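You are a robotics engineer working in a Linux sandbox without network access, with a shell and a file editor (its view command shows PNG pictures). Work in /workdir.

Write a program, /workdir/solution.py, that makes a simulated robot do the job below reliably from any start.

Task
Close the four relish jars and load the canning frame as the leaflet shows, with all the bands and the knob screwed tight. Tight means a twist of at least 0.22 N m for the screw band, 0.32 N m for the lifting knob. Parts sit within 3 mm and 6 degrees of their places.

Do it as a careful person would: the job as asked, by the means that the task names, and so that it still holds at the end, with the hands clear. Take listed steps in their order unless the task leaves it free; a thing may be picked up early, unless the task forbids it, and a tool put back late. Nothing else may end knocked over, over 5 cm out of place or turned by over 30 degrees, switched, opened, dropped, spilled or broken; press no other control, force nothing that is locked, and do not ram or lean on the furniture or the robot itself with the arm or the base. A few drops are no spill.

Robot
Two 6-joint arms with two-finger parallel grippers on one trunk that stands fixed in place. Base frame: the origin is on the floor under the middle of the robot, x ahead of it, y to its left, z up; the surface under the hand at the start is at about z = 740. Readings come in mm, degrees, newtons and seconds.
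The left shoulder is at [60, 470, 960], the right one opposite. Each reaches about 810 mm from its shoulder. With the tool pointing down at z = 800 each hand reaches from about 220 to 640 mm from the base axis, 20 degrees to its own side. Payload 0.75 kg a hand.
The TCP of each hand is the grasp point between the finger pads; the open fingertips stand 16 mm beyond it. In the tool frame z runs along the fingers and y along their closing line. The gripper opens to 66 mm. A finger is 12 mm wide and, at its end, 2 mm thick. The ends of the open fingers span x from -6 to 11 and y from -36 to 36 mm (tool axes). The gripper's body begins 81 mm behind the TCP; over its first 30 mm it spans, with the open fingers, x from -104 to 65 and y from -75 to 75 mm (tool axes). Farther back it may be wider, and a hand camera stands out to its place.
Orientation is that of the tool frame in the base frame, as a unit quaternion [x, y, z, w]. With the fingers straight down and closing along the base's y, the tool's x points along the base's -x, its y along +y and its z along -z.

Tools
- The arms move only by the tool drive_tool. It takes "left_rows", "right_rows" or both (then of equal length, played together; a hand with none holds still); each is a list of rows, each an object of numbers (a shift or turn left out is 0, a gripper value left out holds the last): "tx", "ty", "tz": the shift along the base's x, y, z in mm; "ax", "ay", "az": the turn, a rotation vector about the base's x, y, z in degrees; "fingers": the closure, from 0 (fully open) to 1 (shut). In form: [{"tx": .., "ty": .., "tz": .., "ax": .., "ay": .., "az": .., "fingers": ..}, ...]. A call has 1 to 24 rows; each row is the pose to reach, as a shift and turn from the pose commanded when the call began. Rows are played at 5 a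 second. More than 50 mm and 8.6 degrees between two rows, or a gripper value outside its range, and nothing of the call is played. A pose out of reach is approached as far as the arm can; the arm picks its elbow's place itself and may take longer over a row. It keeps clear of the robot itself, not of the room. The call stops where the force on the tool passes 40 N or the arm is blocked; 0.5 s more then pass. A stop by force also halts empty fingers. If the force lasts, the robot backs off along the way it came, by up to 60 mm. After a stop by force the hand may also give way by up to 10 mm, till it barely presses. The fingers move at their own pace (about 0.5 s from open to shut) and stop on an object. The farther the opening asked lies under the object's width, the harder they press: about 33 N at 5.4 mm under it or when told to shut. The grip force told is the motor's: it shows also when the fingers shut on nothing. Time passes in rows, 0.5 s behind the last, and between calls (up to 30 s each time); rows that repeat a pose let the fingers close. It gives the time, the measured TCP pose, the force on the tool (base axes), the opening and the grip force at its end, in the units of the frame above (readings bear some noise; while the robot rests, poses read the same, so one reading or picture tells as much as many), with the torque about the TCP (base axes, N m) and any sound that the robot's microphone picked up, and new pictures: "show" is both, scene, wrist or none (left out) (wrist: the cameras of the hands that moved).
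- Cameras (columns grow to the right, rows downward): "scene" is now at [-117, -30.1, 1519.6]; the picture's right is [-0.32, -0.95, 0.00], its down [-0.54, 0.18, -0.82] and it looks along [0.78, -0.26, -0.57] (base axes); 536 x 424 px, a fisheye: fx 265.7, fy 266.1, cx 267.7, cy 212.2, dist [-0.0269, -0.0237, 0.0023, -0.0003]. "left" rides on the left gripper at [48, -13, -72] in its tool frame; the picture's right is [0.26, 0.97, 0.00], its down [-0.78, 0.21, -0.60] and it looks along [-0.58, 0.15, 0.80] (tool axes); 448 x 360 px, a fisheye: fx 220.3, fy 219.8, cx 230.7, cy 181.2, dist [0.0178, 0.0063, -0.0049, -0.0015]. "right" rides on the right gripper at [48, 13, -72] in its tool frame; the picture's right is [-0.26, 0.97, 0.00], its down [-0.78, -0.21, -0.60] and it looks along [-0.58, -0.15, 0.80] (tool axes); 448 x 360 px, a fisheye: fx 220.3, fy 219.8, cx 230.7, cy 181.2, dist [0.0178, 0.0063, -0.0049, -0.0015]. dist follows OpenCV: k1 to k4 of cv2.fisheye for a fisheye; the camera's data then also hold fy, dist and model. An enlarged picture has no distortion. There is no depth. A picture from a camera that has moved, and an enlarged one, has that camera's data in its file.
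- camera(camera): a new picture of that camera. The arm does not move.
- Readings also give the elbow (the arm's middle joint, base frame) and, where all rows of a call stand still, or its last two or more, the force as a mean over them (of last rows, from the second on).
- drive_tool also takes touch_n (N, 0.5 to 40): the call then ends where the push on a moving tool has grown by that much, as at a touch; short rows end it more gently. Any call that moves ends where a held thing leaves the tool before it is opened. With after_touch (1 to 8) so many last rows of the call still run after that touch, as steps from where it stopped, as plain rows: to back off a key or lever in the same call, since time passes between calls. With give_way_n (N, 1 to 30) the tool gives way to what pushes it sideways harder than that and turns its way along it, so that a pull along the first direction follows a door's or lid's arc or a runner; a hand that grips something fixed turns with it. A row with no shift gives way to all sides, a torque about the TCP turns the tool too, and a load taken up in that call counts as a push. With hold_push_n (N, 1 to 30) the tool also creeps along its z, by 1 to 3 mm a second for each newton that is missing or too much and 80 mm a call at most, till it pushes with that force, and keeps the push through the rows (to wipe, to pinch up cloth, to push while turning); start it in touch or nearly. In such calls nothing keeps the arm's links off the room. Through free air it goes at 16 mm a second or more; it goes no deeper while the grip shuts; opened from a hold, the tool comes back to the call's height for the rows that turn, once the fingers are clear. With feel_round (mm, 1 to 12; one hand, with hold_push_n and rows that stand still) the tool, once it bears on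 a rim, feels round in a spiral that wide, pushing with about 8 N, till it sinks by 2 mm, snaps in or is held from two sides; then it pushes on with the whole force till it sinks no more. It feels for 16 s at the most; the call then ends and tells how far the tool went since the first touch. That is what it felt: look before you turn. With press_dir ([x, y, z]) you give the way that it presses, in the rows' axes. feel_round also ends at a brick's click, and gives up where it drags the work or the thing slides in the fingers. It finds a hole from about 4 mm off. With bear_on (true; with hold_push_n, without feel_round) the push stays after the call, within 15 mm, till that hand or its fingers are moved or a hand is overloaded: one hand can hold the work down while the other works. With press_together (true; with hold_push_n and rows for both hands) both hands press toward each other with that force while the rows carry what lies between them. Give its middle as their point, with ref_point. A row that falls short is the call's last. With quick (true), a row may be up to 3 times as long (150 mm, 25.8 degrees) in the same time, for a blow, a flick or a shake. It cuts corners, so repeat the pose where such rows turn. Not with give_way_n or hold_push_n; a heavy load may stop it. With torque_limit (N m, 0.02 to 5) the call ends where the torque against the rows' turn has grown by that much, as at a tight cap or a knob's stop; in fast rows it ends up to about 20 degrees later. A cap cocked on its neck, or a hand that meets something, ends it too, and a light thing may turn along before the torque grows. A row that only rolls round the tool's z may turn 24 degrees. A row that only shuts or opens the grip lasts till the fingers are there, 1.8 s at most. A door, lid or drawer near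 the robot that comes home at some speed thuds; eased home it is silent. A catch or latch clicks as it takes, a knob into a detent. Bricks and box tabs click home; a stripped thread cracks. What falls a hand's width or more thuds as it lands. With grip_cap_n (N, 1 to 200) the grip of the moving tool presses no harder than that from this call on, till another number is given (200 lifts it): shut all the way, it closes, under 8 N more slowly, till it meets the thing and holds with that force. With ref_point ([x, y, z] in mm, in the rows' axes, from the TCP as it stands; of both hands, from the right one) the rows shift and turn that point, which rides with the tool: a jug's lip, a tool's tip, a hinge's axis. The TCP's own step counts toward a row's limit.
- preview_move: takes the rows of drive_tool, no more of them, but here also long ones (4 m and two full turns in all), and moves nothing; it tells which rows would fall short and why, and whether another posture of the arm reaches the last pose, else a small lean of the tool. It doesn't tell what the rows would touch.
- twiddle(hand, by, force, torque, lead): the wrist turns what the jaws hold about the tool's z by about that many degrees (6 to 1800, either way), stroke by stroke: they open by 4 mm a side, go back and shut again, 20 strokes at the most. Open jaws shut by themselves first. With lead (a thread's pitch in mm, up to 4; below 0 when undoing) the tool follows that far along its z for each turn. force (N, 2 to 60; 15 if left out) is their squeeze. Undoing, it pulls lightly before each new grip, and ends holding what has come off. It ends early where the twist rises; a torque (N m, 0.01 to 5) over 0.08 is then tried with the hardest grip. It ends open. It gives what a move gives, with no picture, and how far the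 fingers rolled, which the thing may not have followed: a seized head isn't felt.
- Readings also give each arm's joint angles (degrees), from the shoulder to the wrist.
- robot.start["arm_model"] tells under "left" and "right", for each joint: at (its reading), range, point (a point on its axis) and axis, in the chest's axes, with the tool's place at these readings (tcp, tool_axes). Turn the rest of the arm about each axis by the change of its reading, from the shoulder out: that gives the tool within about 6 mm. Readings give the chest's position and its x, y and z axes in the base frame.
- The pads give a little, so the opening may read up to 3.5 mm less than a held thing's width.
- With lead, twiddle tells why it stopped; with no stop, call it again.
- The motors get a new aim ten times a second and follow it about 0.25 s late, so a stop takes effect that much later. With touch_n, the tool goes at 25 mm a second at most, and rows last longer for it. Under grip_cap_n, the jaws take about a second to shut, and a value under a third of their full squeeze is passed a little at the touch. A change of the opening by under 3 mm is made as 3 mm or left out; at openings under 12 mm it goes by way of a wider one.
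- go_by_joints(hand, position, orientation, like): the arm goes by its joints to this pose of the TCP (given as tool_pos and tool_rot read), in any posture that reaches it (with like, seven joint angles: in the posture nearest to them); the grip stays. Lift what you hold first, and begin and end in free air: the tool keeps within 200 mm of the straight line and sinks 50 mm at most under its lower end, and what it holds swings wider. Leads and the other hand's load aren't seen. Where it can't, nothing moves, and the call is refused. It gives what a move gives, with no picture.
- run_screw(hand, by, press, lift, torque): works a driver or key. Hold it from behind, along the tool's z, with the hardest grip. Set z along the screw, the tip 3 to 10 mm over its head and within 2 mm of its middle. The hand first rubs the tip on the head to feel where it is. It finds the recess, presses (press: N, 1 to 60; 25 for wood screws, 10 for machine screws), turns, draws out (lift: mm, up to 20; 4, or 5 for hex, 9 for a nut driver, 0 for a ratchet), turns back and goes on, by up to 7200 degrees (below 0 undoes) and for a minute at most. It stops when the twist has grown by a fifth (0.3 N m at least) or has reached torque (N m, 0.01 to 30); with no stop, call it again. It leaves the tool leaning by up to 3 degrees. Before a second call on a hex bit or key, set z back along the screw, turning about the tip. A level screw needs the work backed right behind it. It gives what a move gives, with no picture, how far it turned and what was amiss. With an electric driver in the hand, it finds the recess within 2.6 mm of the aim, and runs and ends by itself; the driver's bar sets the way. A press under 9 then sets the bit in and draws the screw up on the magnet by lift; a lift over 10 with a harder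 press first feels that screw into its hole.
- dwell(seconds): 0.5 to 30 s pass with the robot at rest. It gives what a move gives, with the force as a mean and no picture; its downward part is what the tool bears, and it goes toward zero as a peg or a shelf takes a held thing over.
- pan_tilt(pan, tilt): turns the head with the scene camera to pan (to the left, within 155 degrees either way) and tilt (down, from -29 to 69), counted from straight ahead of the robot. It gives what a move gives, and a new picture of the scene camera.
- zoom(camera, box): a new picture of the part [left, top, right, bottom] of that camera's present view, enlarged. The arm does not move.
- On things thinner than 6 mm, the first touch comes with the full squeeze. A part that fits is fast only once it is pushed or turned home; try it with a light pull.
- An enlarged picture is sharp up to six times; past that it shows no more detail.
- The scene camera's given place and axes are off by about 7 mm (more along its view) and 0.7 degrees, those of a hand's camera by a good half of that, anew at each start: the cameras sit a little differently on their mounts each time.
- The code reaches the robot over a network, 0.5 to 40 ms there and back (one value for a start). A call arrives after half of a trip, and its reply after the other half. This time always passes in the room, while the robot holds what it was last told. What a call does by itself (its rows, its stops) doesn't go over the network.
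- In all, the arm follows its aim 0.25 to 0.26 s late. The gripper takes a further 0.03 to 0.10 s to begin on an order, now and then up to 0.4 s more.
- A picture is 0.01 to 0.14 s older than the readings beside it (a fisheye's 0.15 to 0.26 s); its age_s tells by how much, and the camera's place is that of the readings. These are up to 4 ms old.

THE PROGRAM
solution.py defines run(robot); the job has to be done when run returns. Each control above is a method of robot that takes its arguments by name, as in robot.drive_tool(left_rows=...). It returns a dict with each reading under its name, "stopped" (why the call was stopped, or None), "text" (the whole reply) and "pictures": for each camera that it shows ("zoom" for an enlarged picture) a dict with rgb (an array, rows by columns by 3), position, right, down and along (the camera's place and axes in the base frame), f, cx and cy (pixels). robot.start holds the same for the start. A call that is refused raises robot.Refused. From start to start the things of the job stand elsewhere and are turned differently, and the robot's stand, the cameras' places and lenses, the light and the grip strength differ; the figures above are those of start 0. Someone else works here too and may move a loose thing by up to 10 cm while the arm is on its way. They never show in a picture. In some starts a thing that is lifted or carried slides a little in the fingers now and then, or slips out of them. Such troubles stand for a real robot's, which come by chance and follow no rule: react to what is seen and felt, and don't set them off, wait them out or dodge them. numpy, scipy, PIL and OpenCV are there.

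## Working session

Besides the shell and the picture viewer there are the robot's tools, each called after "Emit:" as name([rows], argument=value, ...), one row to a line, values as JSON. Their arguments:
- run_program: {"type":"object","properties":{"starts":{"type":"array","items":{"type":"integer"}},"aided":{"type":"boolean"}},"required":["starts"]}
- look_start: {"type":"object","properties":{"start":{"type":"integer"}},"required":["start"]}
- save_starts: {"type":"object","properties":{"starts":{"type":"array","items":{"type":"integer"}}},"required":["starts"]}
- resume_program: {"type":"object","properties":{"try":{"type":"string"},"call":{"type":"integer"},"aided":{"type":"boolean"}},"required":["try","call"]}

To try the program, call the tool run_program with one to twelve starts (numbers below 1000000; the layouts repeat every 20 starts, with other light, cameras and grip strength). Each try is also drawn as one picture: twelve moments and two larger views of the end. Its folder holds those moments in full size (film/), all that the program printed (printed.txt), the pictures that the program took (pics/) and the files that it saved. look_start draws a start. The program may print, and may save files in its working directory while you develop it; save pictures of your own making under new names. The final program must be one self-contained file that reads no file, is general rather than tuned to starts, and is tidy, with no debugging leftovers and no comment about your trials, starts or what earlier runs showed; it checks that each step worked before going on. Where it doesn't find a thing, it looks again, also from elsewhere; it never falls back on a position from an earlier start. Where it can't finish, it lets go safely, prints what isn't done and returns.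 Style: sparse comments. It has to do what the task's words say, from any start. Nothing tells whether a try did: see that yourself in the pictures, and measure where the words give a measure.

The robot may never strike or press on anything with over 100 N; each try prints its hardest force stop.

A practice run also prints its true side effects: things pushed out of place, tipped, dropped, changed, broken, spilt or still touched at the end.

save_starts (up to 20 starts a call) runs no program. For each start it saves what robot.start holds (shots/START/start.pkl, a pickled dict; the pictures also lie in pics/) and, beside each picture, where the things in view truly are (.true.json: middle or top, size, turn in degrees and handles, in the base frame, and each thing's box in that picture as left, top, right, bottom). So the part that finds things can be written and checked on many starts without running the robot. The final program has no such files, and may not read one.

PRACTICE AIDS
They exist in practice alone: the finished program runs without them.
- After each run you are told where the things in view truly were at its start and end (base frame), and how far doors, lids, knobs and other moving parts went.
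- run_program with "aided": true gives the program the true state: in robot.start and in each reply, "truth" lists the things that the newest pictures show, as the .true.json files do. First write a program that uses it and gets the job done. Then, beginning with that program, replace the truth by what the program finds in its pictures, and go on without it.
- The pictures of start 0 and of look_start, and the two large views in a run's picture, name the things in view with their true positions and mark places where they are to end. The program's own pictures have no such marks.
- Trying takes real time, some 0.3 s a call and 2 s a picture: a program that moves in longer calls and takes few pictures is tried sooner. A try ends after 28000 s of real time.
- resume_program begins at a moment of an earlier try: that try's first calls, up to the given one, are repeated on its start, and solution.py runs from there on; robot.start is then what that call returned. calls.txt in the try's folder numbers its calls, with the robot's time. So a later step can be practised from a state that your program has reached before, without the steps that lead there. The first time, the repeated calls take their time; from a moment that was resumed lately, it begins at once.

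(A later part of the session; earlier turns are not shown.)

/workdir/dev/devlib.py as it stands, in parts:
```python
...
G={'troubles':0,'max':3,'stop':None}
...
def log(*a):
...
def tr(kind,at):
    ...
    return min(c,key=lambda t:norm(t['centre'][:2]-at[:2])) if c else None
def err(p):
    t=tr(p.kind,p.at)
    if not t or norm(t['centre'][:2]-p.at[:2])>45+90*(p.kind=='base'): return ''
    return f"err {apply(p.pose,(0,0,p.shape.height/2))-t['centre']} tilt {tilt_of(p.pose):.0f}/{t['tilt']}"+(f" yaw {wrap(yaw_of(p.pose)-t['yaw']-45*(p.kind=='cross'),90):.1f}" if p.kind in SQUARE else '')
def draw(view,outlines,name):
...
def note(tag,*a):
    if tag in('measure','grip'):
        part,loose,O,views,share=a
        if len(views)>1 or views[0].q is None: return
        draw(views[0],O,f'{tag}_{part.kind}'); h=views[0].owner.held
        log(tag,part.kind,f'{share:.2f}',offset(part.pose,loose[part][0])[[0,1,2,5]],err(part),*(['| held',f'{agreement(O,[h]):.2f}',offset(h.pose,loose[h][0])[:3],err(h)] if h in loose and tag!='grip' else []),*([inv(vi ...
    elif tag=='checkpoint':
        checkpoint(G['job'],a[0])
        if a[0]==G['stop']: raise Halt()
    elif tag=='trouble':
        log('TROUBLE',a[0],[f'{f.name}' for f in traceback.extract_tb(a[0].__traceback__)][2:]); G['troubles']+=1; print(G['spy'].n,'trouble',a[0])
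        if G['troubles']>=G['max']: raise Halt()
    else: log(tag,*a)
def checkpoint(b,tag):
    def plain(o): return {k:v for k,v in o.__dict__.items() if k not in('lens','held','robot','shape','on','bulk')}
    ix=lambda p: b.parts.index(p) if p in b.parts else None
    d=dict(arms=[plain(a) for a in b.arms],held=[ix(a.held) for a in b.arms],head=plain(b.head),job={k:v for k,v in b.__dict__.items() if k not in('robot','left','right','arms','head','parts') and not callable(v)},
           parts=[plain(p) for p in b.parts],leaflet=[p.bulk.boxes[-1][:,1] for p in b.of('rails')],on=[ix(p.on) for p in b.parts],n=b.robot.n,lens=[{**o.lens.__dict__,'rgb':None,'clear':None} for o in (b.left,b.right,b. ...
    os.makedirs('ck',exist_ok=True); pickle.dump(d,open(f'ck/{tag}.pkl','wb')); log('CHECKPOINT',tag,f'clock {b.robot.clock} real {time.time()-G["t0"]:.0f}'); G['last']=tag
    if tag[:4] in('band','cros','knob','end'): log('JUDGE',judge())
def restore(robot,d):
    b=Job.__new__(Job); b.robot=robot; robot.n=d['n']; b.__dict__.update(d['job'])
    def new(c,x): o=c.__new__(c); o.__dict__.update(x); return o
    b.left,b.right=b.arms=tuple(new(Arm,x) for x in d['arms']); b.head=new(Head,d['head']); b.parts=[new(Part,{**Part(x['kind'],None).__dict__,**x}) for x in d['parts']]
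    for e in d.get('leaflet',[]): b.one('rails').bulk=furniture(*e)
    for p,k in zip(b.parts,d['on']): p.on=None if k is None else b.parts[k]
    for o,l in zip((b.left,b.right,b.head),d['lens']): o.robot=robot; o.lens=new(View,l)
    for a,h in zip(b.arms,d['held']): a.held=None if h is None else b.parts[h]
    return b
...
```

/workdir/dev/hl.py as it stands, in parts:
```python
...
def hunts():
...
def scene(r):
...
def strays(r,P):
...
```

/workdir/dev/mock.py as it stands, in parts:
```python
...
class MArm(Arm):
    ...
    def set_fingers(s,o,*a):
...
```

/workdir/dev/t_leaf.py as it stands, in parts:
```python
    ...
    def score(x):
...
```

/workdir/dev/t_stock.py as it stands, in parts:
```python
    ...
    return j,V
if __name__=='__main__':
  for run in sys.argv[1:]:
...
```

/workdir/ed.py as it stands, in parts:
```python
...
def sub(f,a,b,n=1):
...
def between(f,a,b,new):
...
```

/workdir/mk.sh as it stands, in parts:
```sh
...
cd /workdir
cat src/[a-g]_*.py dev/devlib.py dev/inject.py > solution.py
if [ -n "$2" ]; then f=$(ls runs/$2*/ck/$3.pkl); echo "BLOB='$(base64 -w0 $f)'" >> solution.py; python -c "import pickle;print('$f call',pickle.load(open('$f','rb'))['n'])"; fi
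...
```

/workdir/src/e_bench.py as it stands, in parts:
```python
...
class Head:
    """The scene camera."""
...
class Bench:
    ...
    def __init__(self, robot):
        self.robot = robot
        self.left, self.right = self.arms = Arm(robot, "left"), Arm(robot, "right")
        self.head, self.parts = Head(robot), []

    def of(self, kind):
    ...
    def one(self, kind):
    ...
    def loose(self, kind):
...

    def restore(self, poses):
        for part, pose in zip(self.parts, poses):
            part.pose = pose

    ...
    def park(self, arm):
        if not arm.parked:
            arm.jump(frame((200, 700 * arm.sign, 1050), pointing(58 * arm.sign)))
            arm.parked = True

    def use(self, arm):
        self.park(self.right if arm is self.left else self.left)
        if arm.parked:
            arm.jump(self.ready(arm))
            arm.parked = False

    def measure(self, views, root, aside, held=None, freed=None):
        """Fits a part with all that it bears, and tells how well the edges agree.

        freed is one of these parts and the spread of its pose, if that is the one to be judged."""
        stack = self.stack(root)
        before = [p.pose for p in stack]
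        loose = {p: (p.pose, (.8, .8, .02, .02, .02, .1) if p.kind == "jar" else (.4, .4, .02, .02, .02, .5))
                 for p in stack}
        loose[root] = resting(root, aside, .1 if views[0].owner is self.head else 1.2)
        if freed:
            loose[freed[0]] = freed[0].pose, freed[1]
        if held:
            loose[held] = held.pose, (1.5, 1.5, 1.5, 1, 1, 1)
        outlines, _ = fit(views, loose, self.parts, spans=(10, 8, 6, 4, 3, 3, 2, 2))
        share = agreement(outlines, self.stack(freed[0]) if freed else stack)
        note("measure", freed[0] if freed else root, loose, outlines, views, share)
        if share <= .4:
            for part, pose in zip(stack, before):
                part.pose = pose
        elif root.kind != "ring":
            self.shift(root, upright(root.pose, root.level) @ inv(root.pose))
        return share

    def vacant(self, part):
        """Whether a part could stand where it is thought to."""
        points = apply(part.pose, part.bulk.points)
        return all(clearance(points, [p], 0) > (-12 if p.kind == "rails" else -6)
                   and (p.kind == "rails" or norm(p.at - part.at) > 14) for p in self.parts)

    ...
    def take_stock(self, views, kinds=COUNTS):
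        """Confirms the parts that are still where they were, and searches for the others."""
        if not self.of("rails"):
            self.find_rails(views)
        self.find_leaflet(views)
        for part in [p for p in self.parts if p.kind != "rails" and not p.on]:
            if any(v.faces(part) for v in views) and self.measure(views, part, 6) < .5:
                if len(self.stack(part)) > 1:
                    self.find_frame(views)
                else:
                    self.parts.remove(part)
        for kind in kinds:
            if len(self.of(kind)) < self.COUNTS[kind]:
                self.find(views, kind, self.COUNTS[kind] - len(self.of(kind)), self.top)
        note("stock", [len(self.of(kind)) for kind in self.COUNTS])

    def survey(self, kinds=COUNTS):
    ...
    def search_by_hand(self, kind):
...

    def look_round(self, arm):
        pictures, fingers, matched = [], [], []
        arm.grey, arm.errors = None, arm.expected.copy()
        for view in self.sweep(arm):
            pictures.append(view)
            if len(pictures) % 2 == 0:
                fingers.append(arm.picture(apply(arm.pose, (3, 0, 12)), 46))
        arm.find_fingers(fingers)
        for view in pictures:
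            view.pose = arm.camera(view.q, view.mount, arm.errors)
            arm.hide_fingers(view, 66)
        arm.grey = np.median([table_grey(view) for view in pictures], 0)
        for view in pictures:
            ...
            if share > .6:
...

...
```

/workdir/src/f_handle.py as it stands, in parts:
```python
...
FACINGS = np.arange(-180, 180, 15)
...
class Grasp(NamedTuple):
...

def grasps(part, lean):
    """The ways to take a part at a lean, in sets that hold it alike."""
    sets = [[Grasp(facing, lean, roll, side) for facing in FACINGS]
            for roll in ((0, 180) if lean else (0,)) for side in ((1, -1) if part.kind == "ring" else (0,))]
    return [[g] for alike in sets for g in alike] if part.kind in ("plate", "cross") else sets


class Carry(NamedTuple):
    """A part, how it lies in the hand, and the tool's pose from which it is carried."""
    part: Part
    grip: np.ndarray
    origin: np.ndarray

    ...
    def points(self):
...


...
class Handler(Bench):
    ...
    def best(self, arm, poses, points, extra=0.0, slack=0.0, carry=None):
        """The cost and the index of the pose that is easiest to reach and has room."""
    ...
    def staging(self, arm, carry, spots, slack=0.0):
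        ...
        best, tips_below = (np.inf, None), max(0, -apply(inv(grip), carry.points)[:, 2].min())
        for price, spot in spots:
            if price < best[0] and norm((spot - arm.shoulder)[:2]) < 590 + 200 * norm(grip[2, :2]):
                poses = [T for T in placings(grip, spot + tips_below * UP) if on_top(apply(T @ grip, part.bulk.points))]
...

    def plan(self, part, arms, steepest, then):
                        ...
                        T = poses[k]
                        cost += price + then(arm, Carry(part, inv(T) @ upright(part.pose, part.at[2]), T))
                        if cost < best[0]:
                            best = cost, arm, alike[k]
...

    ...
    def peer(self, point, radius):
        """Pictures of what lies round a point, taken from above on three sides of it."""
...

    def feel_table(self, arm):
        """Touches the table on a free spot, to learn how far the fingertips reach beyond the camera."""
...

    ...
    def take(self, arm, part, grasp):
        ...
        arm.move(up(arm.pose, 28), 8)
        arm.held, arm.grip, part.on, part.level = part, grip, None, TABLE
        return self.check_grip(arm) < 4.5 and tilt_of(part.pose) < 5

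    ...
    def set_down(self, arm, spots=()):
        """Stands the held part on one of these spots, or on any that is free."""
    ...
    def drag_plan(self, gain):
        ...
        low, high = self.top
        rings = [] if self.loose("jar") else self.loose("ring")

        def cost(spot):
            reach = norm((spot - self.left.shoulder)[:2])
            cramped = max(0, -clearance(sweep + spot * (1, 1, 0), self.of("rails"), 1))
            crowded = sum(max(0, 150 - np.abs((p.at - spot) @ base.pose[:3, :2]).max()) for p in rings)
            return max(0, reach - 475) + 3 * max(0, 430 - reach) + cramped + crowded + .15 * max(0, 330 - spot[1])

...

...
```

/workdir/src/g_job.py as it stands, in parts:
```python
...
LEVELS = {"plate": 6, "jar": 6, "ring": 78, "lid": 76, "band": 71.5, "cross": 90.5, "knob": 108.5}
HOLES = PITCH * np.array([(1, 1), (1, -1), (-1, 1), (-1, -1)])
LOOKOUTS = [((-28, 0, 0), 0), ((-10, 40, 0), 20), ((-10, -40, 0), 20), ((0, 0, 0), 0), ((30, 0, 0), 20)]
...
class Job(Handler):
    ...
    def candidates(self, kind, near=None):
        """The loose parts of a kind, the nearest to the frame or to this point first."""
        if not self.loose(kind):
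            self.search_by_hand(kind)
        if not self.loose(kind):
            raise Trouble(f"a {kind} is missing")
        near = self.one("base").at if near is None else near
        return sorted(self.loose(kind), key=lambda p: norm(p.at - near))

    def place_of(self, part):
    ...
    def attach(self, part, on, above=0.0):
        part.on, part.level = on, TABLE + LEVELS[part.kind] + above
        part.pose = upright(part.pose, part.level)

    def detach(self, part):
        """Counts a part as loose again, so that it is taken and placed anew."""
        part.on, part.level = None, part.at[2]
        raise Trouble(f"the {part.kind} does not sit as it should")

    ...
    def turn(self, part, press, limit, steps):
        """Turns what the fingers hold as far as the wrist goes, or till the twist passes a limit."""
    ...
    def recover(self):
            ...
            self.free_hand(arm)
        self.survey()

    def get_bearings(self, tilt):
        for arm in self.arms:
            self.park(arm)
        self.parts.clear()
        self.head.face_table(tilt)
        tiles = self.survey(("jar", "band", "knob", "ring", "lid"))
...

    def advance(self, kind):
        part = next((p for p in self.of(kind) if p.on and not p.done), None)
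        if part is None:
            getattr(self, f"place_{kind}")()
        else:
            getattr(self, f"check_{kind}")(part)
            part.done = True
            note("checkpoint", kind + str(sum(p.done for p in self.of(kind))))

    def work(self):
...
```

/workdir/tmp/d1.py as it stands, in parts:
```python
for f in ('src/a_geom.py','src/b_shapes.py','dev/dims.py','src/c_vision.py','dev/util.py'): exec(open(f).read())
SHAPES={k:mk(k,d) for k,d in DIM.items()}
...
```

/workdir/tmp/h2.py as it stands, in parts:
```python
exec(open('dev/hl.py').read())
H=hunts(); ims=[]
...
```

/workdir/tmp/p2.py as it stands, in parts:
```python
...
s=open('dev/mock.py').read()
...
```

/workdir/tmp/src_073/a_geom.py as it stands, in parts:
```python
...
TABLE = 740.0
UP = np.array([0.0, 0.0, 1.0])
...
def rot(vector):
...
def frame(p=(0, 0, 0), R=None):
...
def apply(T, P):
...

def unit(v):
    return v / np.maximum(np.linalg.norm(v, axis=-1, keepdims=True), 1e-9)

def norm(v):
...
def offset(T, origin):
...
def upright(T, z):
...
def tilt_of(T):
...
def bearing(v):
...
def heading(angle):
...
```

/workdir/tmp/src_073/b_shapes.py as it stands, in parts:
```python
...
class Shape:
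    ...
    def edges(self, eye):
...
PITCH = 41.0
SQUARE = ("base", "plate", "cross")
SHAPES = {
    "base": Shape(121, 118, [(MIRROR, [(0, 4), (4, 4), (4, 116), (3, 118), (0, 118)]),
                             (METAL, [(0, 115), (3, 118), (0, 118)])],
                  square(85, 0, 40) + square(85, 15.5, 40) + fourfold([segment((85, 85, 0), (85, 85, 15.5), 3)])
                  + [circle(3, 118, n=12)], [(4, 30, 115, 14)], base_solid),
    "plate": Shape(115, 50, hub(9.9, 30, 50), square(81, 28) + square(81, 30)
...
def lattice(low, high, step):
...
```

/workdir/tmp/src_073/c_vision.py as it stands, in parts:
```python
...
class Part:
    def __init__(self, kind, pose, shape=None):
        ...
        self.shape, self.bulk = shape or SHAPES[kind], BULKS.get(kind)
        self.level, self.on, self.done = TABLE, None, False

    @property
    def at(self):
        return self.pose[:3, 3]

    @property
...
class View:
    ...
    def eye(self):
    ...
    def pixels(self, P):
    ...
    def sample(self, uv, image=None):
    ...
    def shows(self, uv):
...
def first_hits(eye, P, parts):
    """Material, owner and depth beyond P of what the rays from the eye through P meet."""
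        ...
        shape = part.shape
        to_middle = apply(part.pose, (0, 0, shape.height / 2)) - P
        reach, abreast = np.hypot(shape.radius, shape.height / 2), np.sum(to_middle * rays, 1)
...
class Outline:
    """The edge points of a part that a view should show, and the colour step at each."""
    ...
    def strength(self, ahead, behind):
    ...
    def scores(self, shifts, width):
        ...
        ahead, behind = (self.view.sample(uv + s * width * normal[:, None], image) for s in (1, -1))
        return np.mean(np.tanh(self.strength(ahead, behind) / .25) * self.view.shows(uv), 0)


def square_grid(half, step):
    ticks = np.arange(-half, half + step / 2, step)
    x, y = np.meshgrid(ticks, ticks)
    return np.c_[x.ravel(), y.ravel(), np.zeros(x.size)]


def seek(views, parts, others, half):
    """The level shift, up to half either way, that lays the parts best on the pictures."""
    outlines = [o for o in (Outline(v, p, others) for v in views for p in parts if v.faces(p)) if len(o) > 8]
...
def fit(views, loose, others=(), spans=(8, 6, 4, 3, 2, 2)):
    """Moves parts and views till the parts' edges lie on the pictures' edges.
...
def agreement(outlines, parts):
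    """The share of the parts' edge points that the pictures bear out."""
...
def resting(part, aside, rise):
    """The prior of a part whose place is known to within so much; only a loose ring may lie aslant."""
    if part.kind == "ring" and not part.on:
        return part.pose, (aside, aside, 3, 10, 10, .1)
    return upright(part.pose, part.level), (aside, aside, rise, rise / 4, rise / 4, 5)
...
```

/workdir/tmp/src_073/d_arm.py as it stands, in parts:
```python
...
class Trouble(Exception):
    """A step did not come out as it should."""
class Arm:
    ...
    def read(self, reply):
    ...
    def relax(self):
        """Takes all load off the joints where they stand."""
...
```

View /workdir/tmp/a.png

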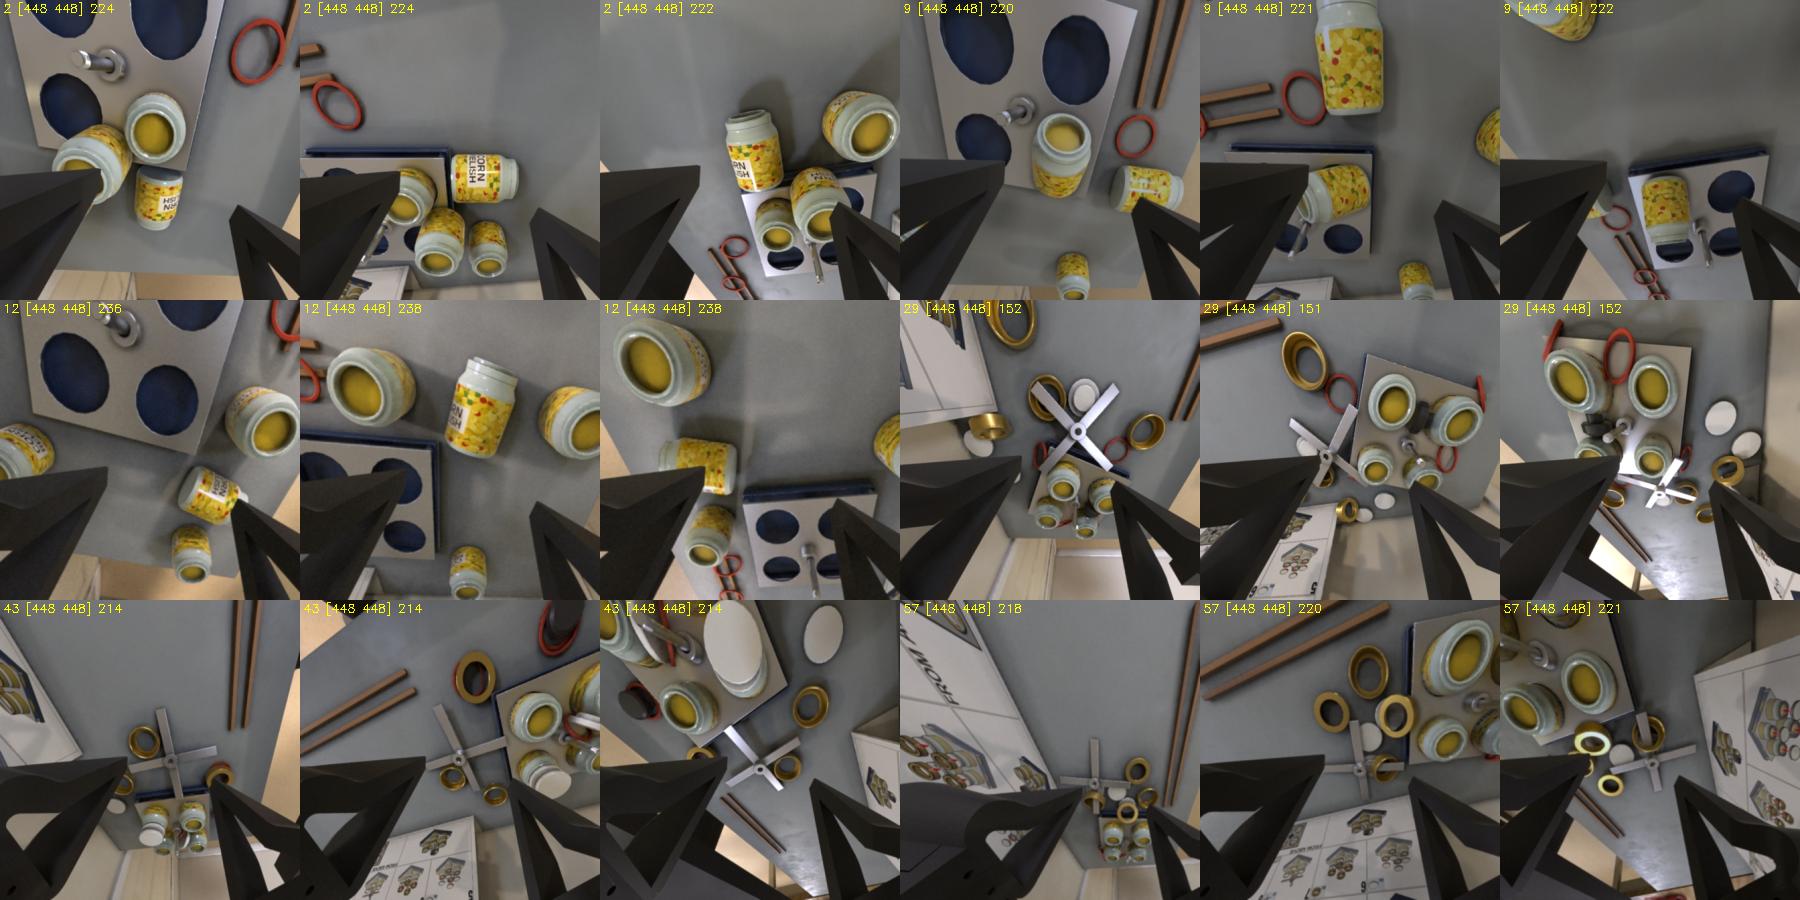

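```bash
cd /workdir && cat > tmp/hunt1.py <<'E'
exec(open('dev/hl.py').read())
def ratings(self, poses, width):
    view=self.view
    image = cv2.GaussianBlur(view.rgb, (0, 0), .6 * width * view.focal[0] / norm(self.part.at - view.eye))
    ahead, behind = (view.pixels(np.moveaxis(poses[:, :3, :3] @ (self.local + s * width * self.side).T + poses[:, :3, 3:], 2, 0)) for s in (1, -1))
    return np.sum(np.tanh(self.strength(view.sample(ahead, image), view.sample(behind, image)) / .25) * view.shows(ahead) * view.shows(behind), 0)
Outline.ratings=ratings
def relief(parts, middle, half):
    spots = square_grid(half, 3) + middle * (1, 1, 0) + (TABLE + 50) * UP
    depth = first_hits(middle + 1e5 * UP, spots, parts)[2]
    tops = np.maximum(TABLE, TABLE + 50 - depth).reshape(int(len(spots) ** .5), -1).astype(np.float32)
    tops = cv2.erode(tops, np.ones((4, 4)))
    return lambda P: tops[tuple(np.clip((P[..., k] - spots[0, k]) / 3, 0, len(tops) - 1).astype(int) for k in (1, 0))]
rng=np.random.default_rng(0)
def scatter(part, n, spread):
    """poses round the part's, turned about its middle"""
    steps = rng.uniform(-1, 1, (n, 6)) * spread
    middle = (0,0,part.shape.height/2)
    poses = np.tile(np.eye(4), (n, 1, 1))
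    poses[:, :3, :3] = (Rotation.from_rotvec(steps[:, 3:] * (1, 1, 0), True) * Rotation.from_rotvec(steps[:, 3:] * UP, True)).as_matrix() @ part.pose[:3, :3]
    poses[:, :3, 3] = apply(part.pose, middle) + steps[:, :3] - poses[:, :3, :3] @ middle
    return poses
def rate(views, part, poses, width, others=(), n=60):
    O=[Outline(v, part, others, max(1, len(part.shape.edges(UP)[0]) // (3 * n))) for v in views]
    O=[o for o in O if len(o) > 5]
    return sum(o.ratings(poses, width) for o in O) / max(sum(map(len, O)), n * len(views)/2) + np.zeros(len(poses))
def hunt(views, kind, middle, parts, half=110):
    ground = relief(parts, middle, half + 130)
    square = kind in SQUARE
    tile = 37
    turns = [np.eye(3)] + [rot(tilt * heading(a)) for tilt, n in ((45, 6), (90, 9)) * (not square) for a in np.arange(n) * 360 / n]
    found = []; t=time.time()
    for spot in square_grid(half - tile, 2 * tile - 1) + middle * (1, 1, 0) + (TABLE + 35) * UP:
        for R in turns:
            part = Part(kind, frame(spot - R @ (0, 0, SHAPES[kind].height / 2), R))
            poses = scatter(part, 12000 if square else 700, (tile, tile, 0, 24, 24, 45 if square else 22))
            P = np.moveaxis(poses[:, :3, :3] @ part.bulk.points[::3].T + poses[:, :3, 3:], 1, 2)
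            poses[:, 2, 3] += np.max(ground(P) - P[..., 2], 1)
            r = rate(views, part, poses, 4)
            found += [(r[k], poses[k]) for k in np.argsort(-r)[:20 if square else 2]]
    for keep, reach, width in (60, 8, 3), (24, 5, 2), (10, 3, 1.5):
        found = sorted(found, key=lambda f: -f[0]); best = []
        for _, pose in found:
            if len(best) < keep and all(np.abs(offset(pose, other)[:5]).max() > reach for _, other in best):
                part = Part(kind, pose)
                poses = scatter(part, 800, reach * np.array([1, 1, 1, 1, 1, .7]) * np.r_[1,1,1,[.8 if square else 1.6]*3])
                r = rate(views, part, poses, width, parts)
                best.append((r.max(), poses[r.argmax()]))
        found = best
    out=[]
    for r, pose in found:
        part = Part(kind, pose)
        outlines, _ = fit(views, {part: (pose, (5, 5, 5, 6, 6, 6))}, parts, (10, 8, 6, 4, 3, 3, 2, 2))
        out.append((agreement(outlines, [part]), r, part, sum(map(len,outlines))))
    return sorted(out, key=lambda f: -f[0]), time.time()-t
if __name__=='__main__':
  H=hunts()
  for i in map(int,sys.argv[1:]):
    r=H[i]; P,V=scene(r); out,t=hunt(V[:3],r['kind'],r['at'],P)
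    S=strays(r,P); print(i,r['kind'],f'{t:.0f}s',[(round(norm((np.array(s['centre'])-r['at'])[:2])),s['tilt']) for s in S],end=' :: ')
    for share,rr,p,n in out[:4]:
        c=apply(p.pose,(0,0,p.shape.height/2)); d=min(norm(c-s['centre']) for s in S) if S else -1
        print(f'{share:.2f}/{rr:.2f}/n{n} d{d:.0f} t{tilt_of(p.pose):.0f}',end=' | ')
    print(flush=True)
E
export OMP_NUM_THREADS=1 OPENBLAS_NUM_THREADS=1; timeout 570 python tmp/hunt1.py 0 2 4 5 9 12 29 43 57
```

```text
0 jar 14s [(5, 0)] :: 0.87/0.55/n771 d4 t0 | 0.87/0.60/n769 d4 t0 | 0.87/0.78/n772 d4 t0 | 0.87/0.79/n772 d4 t0 | 
2 jar 13s [(28, 90), (60, 0), (62, 0)] :: 0.91/0.74/n452 d5 t91 | 0.91/0.78/n450 d5 t91 | 0.91/0.80/n451 d5 t91 | 0.90/0.76/n452 d5 t91 | 
4 jar 14s [(10, 0)] :: 0.87/0.78/n780 d9 t0 | 0.87/0.49/n780 d9 t0 | 0.87/0.66/n780 d9 t0 | 0.87/0.77/n780 d9 t0 | 
5 jar 12s [(9222, 53), (20, 90)] :: 0.97/0.50/n455 d9 t91 | 0.97/0.60/n453 d9 t91 | 0.97/0.79/n452 d9 t91 | 0.96/0.70/n455 d9 t91 | 
9 jar 15s [(38, 50), (112, 90)] :: 0.88/0.71/n519 d5 t50 | 0.88/0.78/n516 d5 t50 | 0.88/0.78/n514 d5 t50 | 0.87/0.63/n513 d5 t50 | 
12 jar 10s [(77, 90)] :: 0.86/0.82/n338 d7 t91 | 0.83/0.74/n339 d7 t91 | 0.83/0.81/n338 d7 t91 | 0.83/0.81/n340 d7 t91 | 
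29 cross 34s [(61, 18)] :: 0.89/0.73/n732 d4 t18 | 0.89/0.94/n731 d4 t18 | 0.89/0.92/n730 d4 t18 | 0.89/0.89/n727 d4 t18 | 
43 cross 32s [(17, 13)] :: 0.96/0.88/n799 d6 t13 | 0.96/0.92/n796 d6 t13 | 0.96/0.80/n795 d6 t13 | 0.96/0.63/n799 d6 t13 | 
57 cross 35s [(21, 8)] :: 0.93/0.78/n816 d5 t8 | 0.93/0.84/n814 d5 t8 | 0.93/0.86/n814 d5 t8 | 0.93/0.73/n815 d5 t8 | 
```

```bash
cd /workdir && export OMP_NUM_THREADS=1 OPENBLAS_NUM_THREADS=1; sed -i 's/for share,rr,p,n in out\[:4\]/for share,rr,p,n in [out[0]]+[o for o in out if norm(o[2].at-out[0][2].at)>15][:1]/' tmp/hunt1.py; timeout 570 python tmp/hunt1.py 1 6 13 71 16 17 18 20 21 24 25 28 30 34 38 42 44 48 52 56 58 62 66 70; grep -c . tmp/m1.txt; grep -E '!!|\?|Error' tmp/m1.txt | cut -c1-260
```

```text
1 jar 17s [(3, 0), (58, 0)] :: 0.85/0.63/n706 d4 t0 | 0.78/0.76/n686 d4 t0 | 
6 jar 13s [(9148, 53), (110, 90), (10374, 14)] :: 0.88/0.85/n360 d9 t91 | 0.34/0.48/n361 d9 t116 | 
13 jar 12s [(93, 90), (90, 90)] :: 0.85/0.69/n431 d7 t91 | 0.82/0.75/n296 d8 t89 | 
71 cross 31s [(456, 0)] :: 0.93/0.87/n717 d399 t16 | 0.59/0.61/n741 d403 t17 | 
16 ring 19s [(23, 113)] :: 0.98/0.94/n221 d5 t67 | 0.24/0.24/n101 d55 t72 | 
17 ring 18s [(57, 113), (30, 141)] :: 0.99/0.94/n170 d5 t67 | 0.97/0.90/n404 d5 t39 | 
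18 ring 17s [(194, 113), (134, 141), (24, 121)] :: 1.00/0.95/n265 d4 t120 | 0.28/0.30/n157 d10 t120 | 
20 lid 10s [(60, 180)] :: 0.81/0.71/n274 d5 t7 | 
21 lid 11s [(142, 180), (77, 0)] :: 0.95/0.99/n243 d5 t8 | 
24 band 18s [(208, 180)] :: 0.77/0.60/n67 d170 t120 | 0.39/0.33/n198 d241 t101 | 
25 band 16s [(178, 180)] :: 0.92/0.82/n313 d133 t63 | 0.75/0.66/n321 d133 t116 | 
28 knob 17s [] :: 0.71/0.81/n183 d-1 t17 | 
30 ring 18s [(18, 127)] :: 1.00/0.83/n284 d6 t53 | 0.88/0.71/n89 d34 t69 | 
34 lid 11s [(22, 78)] :: 0.91/0.80/n177 d6 t79 | 0.86/0.82/n159 d11 t102 | 
38 band 14s [(131, 90)] :: 0.85/0.68/n235 d6 t90 | 0.78/0.65/n200 d5 t90 | 
42 knob 16s [] :: 0.51/0.61/n233 d-1 t63 | 0.46/0.57/n261 d-1 t85 | 
44 ring 18s [(10, 70)] :: 0.99/0.88/n248 d5 t70 | 0.24/0.22/n413 d33 t21 | 
48 lid 12s [(12, 21)] :: 1.00/0.88/n251 d9 t148 | 0.99/0.84/n275 d6 t30 | 
52 band 17s [(392, 0)] :: 0.90/0.80/n259 d376 t57 | 0.73/0.69/n267 d376 t121 | 
56 knob 15s [] :: 0.84/0.92/n290 d-1 t2 | 
58 ring 16s [(23, 133)] :: 0.97/0.63/n292 d7 t132 | 
62 lid 11s [(103, 180)] :: 1.00/0.98/n267 d7 t7 | 
66 band 17s [(15, 0)] :: 0.89/0.79/n484 d7 t1 | 
70 knob 17s [] :: 0.91/0.97/n86 d-1 t24 | 0.81/0.71/n160 d-1 t32 | 
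62
```

```bash
cd /workdir; pgrep -fa mock.py | cut -c1-60; grep -c . tmp/m1.txt; grep -E '!!|\?|Error' tmp/m1.txt | cut -c1-260; diff -rq src tmp/src_073
```

```text
62
Files src/e_bench.py and tmp/src_073/e_bench.py differ
Files src/f_handle.py and tmp/src_073/f_handle.py differ
Files src/g_job.py and tmp/src_073/g_job.py differ
```

```bash
cd /workdir && python - <<'E'
from ed import *
sub('c','''        self.level, self.on, self.done = TABLE, None, False

    @property
    def at(self):
        return self.pose[:3, 3]
''','''        self.level, self.on, self.done, self.fallen = TABLE, None, False, False

    @property
    def at(self):
        return self.pose[:3, 3]

    @property
    def middle(self):
        return apply(self.pose, (0, 0, self.shape.height / 2))

    @property
    def aslant(self):
        """Whether it may lie other than upright on its level."""
        return self.fallen or self.kind == "ring" and not self.on
''')
sub('c','to_middle = apply(part.pose, (0, 0, shape.height / 2)) - P','to_middle = part.middle - P')
sub('c','''* self.view.shows(uv), 0)

''','''* self.view.shows(uv), 0)

    def votes(self, poses, width):
        """Edge evidence, summed over the points, for the part in each of some poses near its own."""
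        view = self.view
        image = cv2.GaussianBlur(view.rgb, (0, 0), .6 * width * view.focal[0] / norm(self.part.at - view.eye))
        a, b = (view.pixels(placed(poses, self.local + s * width * self.side)) for s in (1, -1))
        strength = self.strength(view.sample(a, image), view.sample(b, image))
        return np.sum(np.tanh(strength / .25) * view.shows(a) * view.shows(b), 0)

''')
sub('c','''    """The prior of a part whose place is known to within so much; only a loose ring may lie aslant."""
    if part.kind == "ring" and not part.on:
        return part.pose, (aside, aside, 3, 10, 10, .1)''','''    """The prior of a part whose place is known to within so much."""
    if part.aslant:
        return part.pose, (aside, aside, 3, 10, 10, 5)''')
sub('a','''def unit(v):''','''def placed(poses, P):
    """Each point in each pose."""
    return np.moveaxis(poses[:, :3, :3] @ P.T + poses[:, :3, 3:], 2, 0)


def unit(v):''')
open('src/c_vision.py','a').write('''

def relief(parts, middle, half):
    """A function that gives the height of what lies on the table at points round a middle."""
    spots = square_grid(half, 3) + (*middle[:2], TABLE + 50)
    tops = np.maximum(TABLE, TABLE + 50 - first_hits(middle + 1e5 * UP, spots, parts)[2])
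    tops = cv2.erode(tops.reshape(int(len(spots) ** .5), -1), np.ones((4, 4)))
    return lambda P: tops[tuple(np.clip((P[..., k] - spots[0, k]) / 3, 0, len(tops) - 1).astype(int) for k in (1, 0))]


def scatter(part, n, spread):
    """So many poses round that of a part, shifted and turned about its middle by up to the spread."""
    steps, poses = np.random.default_rng(n).uniform(-1, 1, (n, 6)) * spread, np.tile(np.eye(4), (n, 1, 1))
    tilts, yaws = (Rotation.from_rotvec(np.radians(steps[:, 3:] * axes)) for axes in ((1, 1, 0), UP))
    poses[:, :3, :3] = (tilts * yaws).as_matrix() @ part.pose[:3, :3]
    poses[:, :3, 3] = part.middle + steps[:, :3] - poses[:, :3, 2] * part.shape.height / 2
    return poses


def ranked(views, part, poses, width, others=()):
    """The twenty of these poses of a part that the views support best, each with its score."""
    every = max(1, len(part.shape.edges(UP)[0]) // 180)
    outlines = [o for o in (Outline(view, part, others, every) for view in views) if len(o) > 5]
    scores = sum((o.votes(poses, width) for o in outlines), np.zeros(len(poses))) / max(sum(map(len, outlines)), 90)
    return [(scores[k], poses[k]) for k in np.argsort(-scores)[:20]]


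def any_posture(views, kind, middle, others):
    """The best match for a part that rests anyhow on the others near a point, and how well its edges agree."""
    ground, flat, found = relief(others, middle, 240), kind in SQUARE, []
    turns = [rot(tilt * heading(360 * k / n)) for tilt, n in [(0, 1), (45, 6), (90, 9)][:1 if flat else 3] for k in range(n)]
    for spot in square_grid(73, 73) + (*middle[:2], TABLE + 35):
        for R in turns:
            part = Part(kind, frame(spot - R[:, 2] * SHAPES[kind].height / 2, R))
            poses = scatter(part, 12000 if flat else 700, (37, 37, 0, 28, 28, 45 if flat else 22))
            P = placed(poses, part.bulk.points[::len(part.bulk.points) // 40])
            poses[:, 2, 3] += np.max(ground(P) - P[..., 2], 0)
            found += ranked(views, part, poses, 4)[:20 if flat else 2]
    for keep, reach, width in (60, 8, 3), (20, 5, 2), (6, 3, 1.5):
        rough, found = sorted(found, key=lambda f: -f[0]), []
        for _, pose in rough:
            part = Part(kind, pose)
            new = all(norm(part.middle - p.middle) > 18 for p in others if p.kind == kind)
            if new and len(found) < keep and all(np.abs(offset(pose, f[1])[:5]).max() > reach for f in found):
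                poses = scatter(part, 800, reach * np.repeat([1, .8 if flat else 1.6], 3))
                found.append(ranked(views, part, poses, width, others)[0])
    best = 0.0, None
    for _, pose in found:
        part = Part(kind, pose)
        outlines, _ = fit(views, {part: (pose, (5, 5, 5, 6, 6, 6))}, others, (10, 8, 6, 4, 3, 3, 2, 2))
        share = agreement(outlines, [part]) * min(1, sum(map(len, outlines)) / 120)
        if share > best[0] and all(norm(part.middle - p.middle) > 18 for p in others if p.kind == kind):
            best = share, part
    return best
''')
sub('e','self.head, self.parts = Head(robot), []','self.head, self.parts, self.lost = Head(robot), [], []')
sub('e','''    def restore(self, poses):''','''    def lose(self, part):
        self.parts.remove(part)
        self.lost.append(part)

    def restore(self, poses):''')
sub('e','elif root.kind != "ring":','elif not root.aslant:')
sub('e','''        points = apply(part.pose, part.bulk.points)
        return all(''','''        points = apply(part.pose, np.vstack([part.bulk.points, part.bulk.points * (1, 1, .3)]))
        return all(''')
sub('e','''                    self.parts.remove(part)
        for kind''','''                    self.lose(part)
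        for kind''')
sub('e','''    def look_round(self''','''    def look_round(self''')
between('f','def grasps(part','class Carry','''def grasps(part, lean):
    """The ways to take a part at a lean, in sets that hold it alike. The fingers close square to its axis."""
    facings, tipped = FACINGS, part.fallen and part.kind != "ring"
    if tipped:
        facings = [f for f in FACINGS + bearing(part.pose[:3, 2]) if abs(heading(f + 90) @ part.pose[:3, 2]) < .09]
    sets = [[Grasp(facing, lean, roll, side) for facing in facings]
            for roll in ((0, 180) if lean else (0,)) for side in ((1, -1) if part.kind == "ring" else (0,))]
    return [[g] for alike in sets for g in alike] if tipped or part.kind in SQUARE else sets


''')
sub('f','''        for price, spot in spots:
            if price''','''        for price, spot in spots if tips_below < 5 else ():
            if price''')
sub('f','''                        cost += price + then(arm, Carry(part, inv(T) @ upright(part.pose, part.at[2]), T))
''','''                        pose = upright(part.pose, part.at[2]) if part.kind == "ring" else part.pose
                        cost += price + then(arm, Carry(part, inv(T) @ pose, T))
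''')
sub('f','''    def feel_table(self''','''    def hunt(self, kind, near=None):
        """Searches for a part that may have fallen: round where it was last, then wherever the head sees the like."""

        def suspects():
            if near is not None:
                yield near
            tiles, (low, high) = self.survey(()), self.top
            matches = [any_posture(tiles, kind, spot, self.parts) for spot in lattice((*low + 110, 0), (*high - 110, 0), 230)]
            yield from (part.middle for share, part in sorted(matches, key=lambda m: -m[0])[:3] if share > .45)

        for spot in suspects():
            views = self.peer(spot * (1, 1, 0) + (TABLE + 35) * UP, 110 + .6 * SHAPES[kind].radius)
            share, part = any_posture(views, kind, spot, self.parts)
            note("hunt", kind, spot, share, part, views)
            if share > .7:
                part.level, part.fallen = part.at[2], True
                if kind == "ring" and tilt_of(part.pose) > 90:
                    part.pose = part.pose @ frame(4 * UP, rot((180, 0, 0)))
                if tilt_of(part.pose) < 3 and part.at[2] < TABLE + 3:
                    part = Part(kind, upright(part.pose, TABLE))
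                self.parts.append(part)
                return part
        return None

    def feel_table(self''')
sub('f','arm.held, arm.grip, part.on, part.level = part, grip, None, TABLE','arm.held, arm.grip, part.on, part.level, part.fallen = part, grip, None, TABLE, False')
sub('f','''        rings = [] if self.loose("jar") else self.loose("ring")
''','''        rings = [] if self.loose("jar") else self.loose("ring")
        fallen = [p for p in others if p.fallen]
        away = lambda part, spot: np.abs((part.middle - spot) @ base.pose[:3, :2]).max()
        if any(away(p, base.at) < 85 for p in fallen):
            return None
''')
sub('f','''            crowded = sum(max(0, 150 - np.abs((p.at - spot) @ base.pose[:3, :2]).max()) for p in rings)
''','''            crowded = sum(max(0, 150 - away(p, spot)) for p in rings) + sum(2 * max(0, 170 - away(p, spot)) for p in fallen)
''')
sub('g','''        """The loose parts of a kind, the nearest to the frame or to this point first."""
        if not self.loose(kind):
            self.search_by_hand(kind)
        if not self.loose(kind):
            raise Trouble(f"a {kind} is missing")
        near = self.one("base").at if near is None else near
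        return sorted(self.loose(kind), key=lambda p: norm(p.at - near))
''','''        """The loose parts of a kind: fallen ones first, then the nearest to the frame or to this point."""
        near = self.one("base").at if near is None else near
        return sorted(self.loose(kind), key=lambda p: (not p.fallen, norm(p.at - near)))
''')
sub('g','''        part.on, part.level = on, TABLE + LEVELS[part.kind] + above
''','''        part.on, part.level, part.fallen = on, TABLE + LEVELS[part.kind] + above, False
''')
sub('g','part.on, part.level = None, part.at[2]','part.on, part.level, part.fallen = None, part.at[2], True')
sub('g','''        self.parts.remove(part)
        raise''','''        self.lose(part)
        raise''')
sub('g','''        if not arm.parked:
            arm.relax()
            if arm.held and arm.gap > 1.5:
                self.set_down(arm)
            elif arm.squeeze > 5:
                arm.held = None
                arm.set_fingers(min(66, arm.gap + 12))
            arm.held = None
''','''        if not arm.parked:
            arm.relax()
            if arm.held:
                arm.held.pose = arm.pose @ arm.grip
            if arm.held and arm.gap > 1.5:
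                self.set_down(arm)
            elif arm.squeeze > 5:
                arm.held = None
                arm.set_fingers(min(66, arm.gap + 12))
            arm.held = None

    def retrieve(self, kind, near=None):
        """Hunts for a part; one that has landed in its place counts as put there, and is checked in its turn."""
        part = self.hunt(kind, near)
        for on in self.of(BEARERS.get(kind)) if part else ():
            vacant, part.on = kind == "jar" or all(p.on is not on for p in self.of(kind)), on
            off = part.at - self.place_of(part)
            if vacant and norm(off[:2]) < 6 and off[2] < 11 and tilt_of(part.pose) < 10:
                return self.attach(part, on, max(0.0, off[2]) * (kind in ("band", "knob")))
            part.on = None
''')
sub('g','''        self.survey()

    def get_bearings''','''        self.survey()
        lost, self.lost = self.lost, []
        for part in lost:
            if len(self.of(part.kind)) < self.COUNTS[part.kind]:
                self.retrieve(part.kind, part.middle)

    def get_bearings''')
sub('g','''        if part is None:
            getattr(self, f"place_{kind}")()
        else:
            getattr(self, f"check_{kind}")(part)
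            part.done = True
            note("checkpoint", kind + str(sum(p.done for p in self.of(kind))))
''','''        if part:
            getattr(self, f"check_{kind}")(part)
            part.done = True
            note("checkpoint", kind + str(sum(p.done for p in self.of(kind))))
        elif self.loose(kind):
            getattr(self, f"place_{kind}")()
        else:
            self.search(kind)
''')
sub('g','''    def advance(self''','''    def search(self, kind):
        """Looks for a part with the hands' cameras, then in the frame and in any posture."""
        count = len(self.of(kind))
        self.search_by_hand(kind)
        if len(self.of(kind)) == count:
            self.retrieve(kind, self.one("base").at)
        if len(self.of(kind)) == count:
            raise Trouble(f"a {kind} is missing")

    def advance(self''')
sub('g','''HOLES = PITCH''','''BEARERS = {"plate": "base", "jar": "plate", "ring": "jar", "lid": "jar", "band": "jar", "cross": "base", "knob": "base"}
HOLES = PITCH''')
sub('dev/devlib.py',"    elif tag=='checkpoint':","""    elif tag=='hunt':
        kind,spot,share,part,views=a; log('HUNT',kind,spot,share,*([part.at,f'tilt {tilt_of(part.pose):.0f}',err(part)] if part else []))
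        for k,v in enumerate(views): draw(v,[Outline(v,part,G['job'].parts)] if part else [],f'hunt{k}')
    elif tag=='checkpoint':""")
sub('dev/devlib.py',"k not in('robot','left','right','arms','head','parts')","k not in('robot','left','right','arms','head','parts','lost')")
sub('dev/devlib.py',"b.__dict__.update(d['job'])","b.__dict__.update(d['job']); b.lost=[]")
sub('dev/devlib.py',"""def err(p):
    t=tr(p.kind,p.at)
    if not t or norm(t['centre'][:2]-p.at[:2])>45""","""def err(p):
    t=tr(p.kind,p.middle)
    if not t or norm(t['centre'][:2]-p.middle[:2])>45""")
E
cat > tmp/hunt2.py <<'E'
exec(open('dev/hl.py').read())
H=hunts()
for i in map(int,sys.argv[1:]):
    r=H[i]; P,V=scene(r); t=time.time(); kind=os.environ.get('KIND',r['kind']); share,p=any_posture(V[:3],kind,r['at'],P)
    S=strays(r,P); print(i,kind,f'{time.time()-t:.0f}s',[(round(norm((np.array(s['centre'])-r['at'])[:2])),s['tilt']) for s in S],f'{share:.2f}',p and f"d{min([norm(p.middle-s['centre']) for s in S]+[999]):.0f} t{tilt_of(p.pose):.0f}",flush=True)
E
export OMP_NUM_THREADS=1 OPENBLAS_NUM_THREADS=1; (timeout 500 python tmp/hunt2.py 0 1 2 3 4 5 8 9 10 11 12 14 15 29 43 57 71 > tmp/o1.txt 2>&1 & (for k in cross knob band lid; do KIND=$k python tmp/hunt2.py 0 12 16; done; KIND=jar python tmp/hunt2.py 16 30 44; KIND=plate python tmp/hunt2.py 0 16) > tmp/o2.txt 2>&1; wait); cat tmp/o1.txt; echo absent:; cut -d'[' -f1 tmp/o2.txt | paste - <(sed 's/.*\]//' tmp/o2.txt)
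```

```text
0 jar 18s [(5, 0)] 0.87 d4 t0
1 jar 17s [(3, 0), (58, 0)] 0.85 d4 t0
2 jar 15s [(28, 90), (60, 0), (62, 0)] 0.91 d5 t91
3 jar 15s [(30, 90), (180, 90), (57, 0), (148, 90)] 0.95 d5 t91
4 jar 16s [(10, 0)] 0.88 d9 t0
5 jar 12s [(9222, 53), (20, 90)] 0.97 d9 t91
8 jar 15s [(8, 0)] 0.83 d6 t0
9 jar 12s [(38, 50), (112, 90)] 0.87 d5 t50
10 jar 12s [(51, 90), (68, 40), (180, 90)] 0.88 d6 t90
11 jar 12s [(75, 90), (208, 90), (118, 47), (99, 90)] 0.86 d6 t91
12 jar 11s [(77, 90)] 0.85 d7 t91
14 jar 13s [(97, 90), (18, 0), (157, 90)] 0.80 d7 t90
15 jar 14s [(19, 90), (123, 90), (71, 0), (165, 90)] 0.93 d8 t91
29 cross 31s [(61, 18)] 0.89 d4 t18
43 cross 29s [(17, 13)] 0.96 d6 t13
57 cross 30s [(21, 8)] 0.93 d5 t8
71 cross 31s [(456, 0)] 0.93 d399 t16
absent:
0 cross 33s 	 0.28 d45 t30
12 cross 31s 	 0.37 d57 t30
16 cross 30s 	 0.31 d117 t21
0 knob 14s 	 0.49 d117 t76
12 knob 12s 	 0.70 d103 t35
16 knob 13s 	 0.52 d10 t117
0 band 15s 	 0.36 d8 t88
12 band 11s 	 0.42 d27 t84
16 band 14s 	 0.36 d16 t91
0 lid 10s 	 0.52 d17 t81
12 lid 10s 	 0.53 d91 t84
16 lid 11s 	 0.86 d133 t6
16 jar 15s 	 0.26 d120 t81
30 jar 16s 	 0.31 d42 t97
44 jar 16s 	 0.21 d41 t86
0 plate 18s 	 0.28 d71 t37
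16 plate 19s 	 0.30 d114 t30
```

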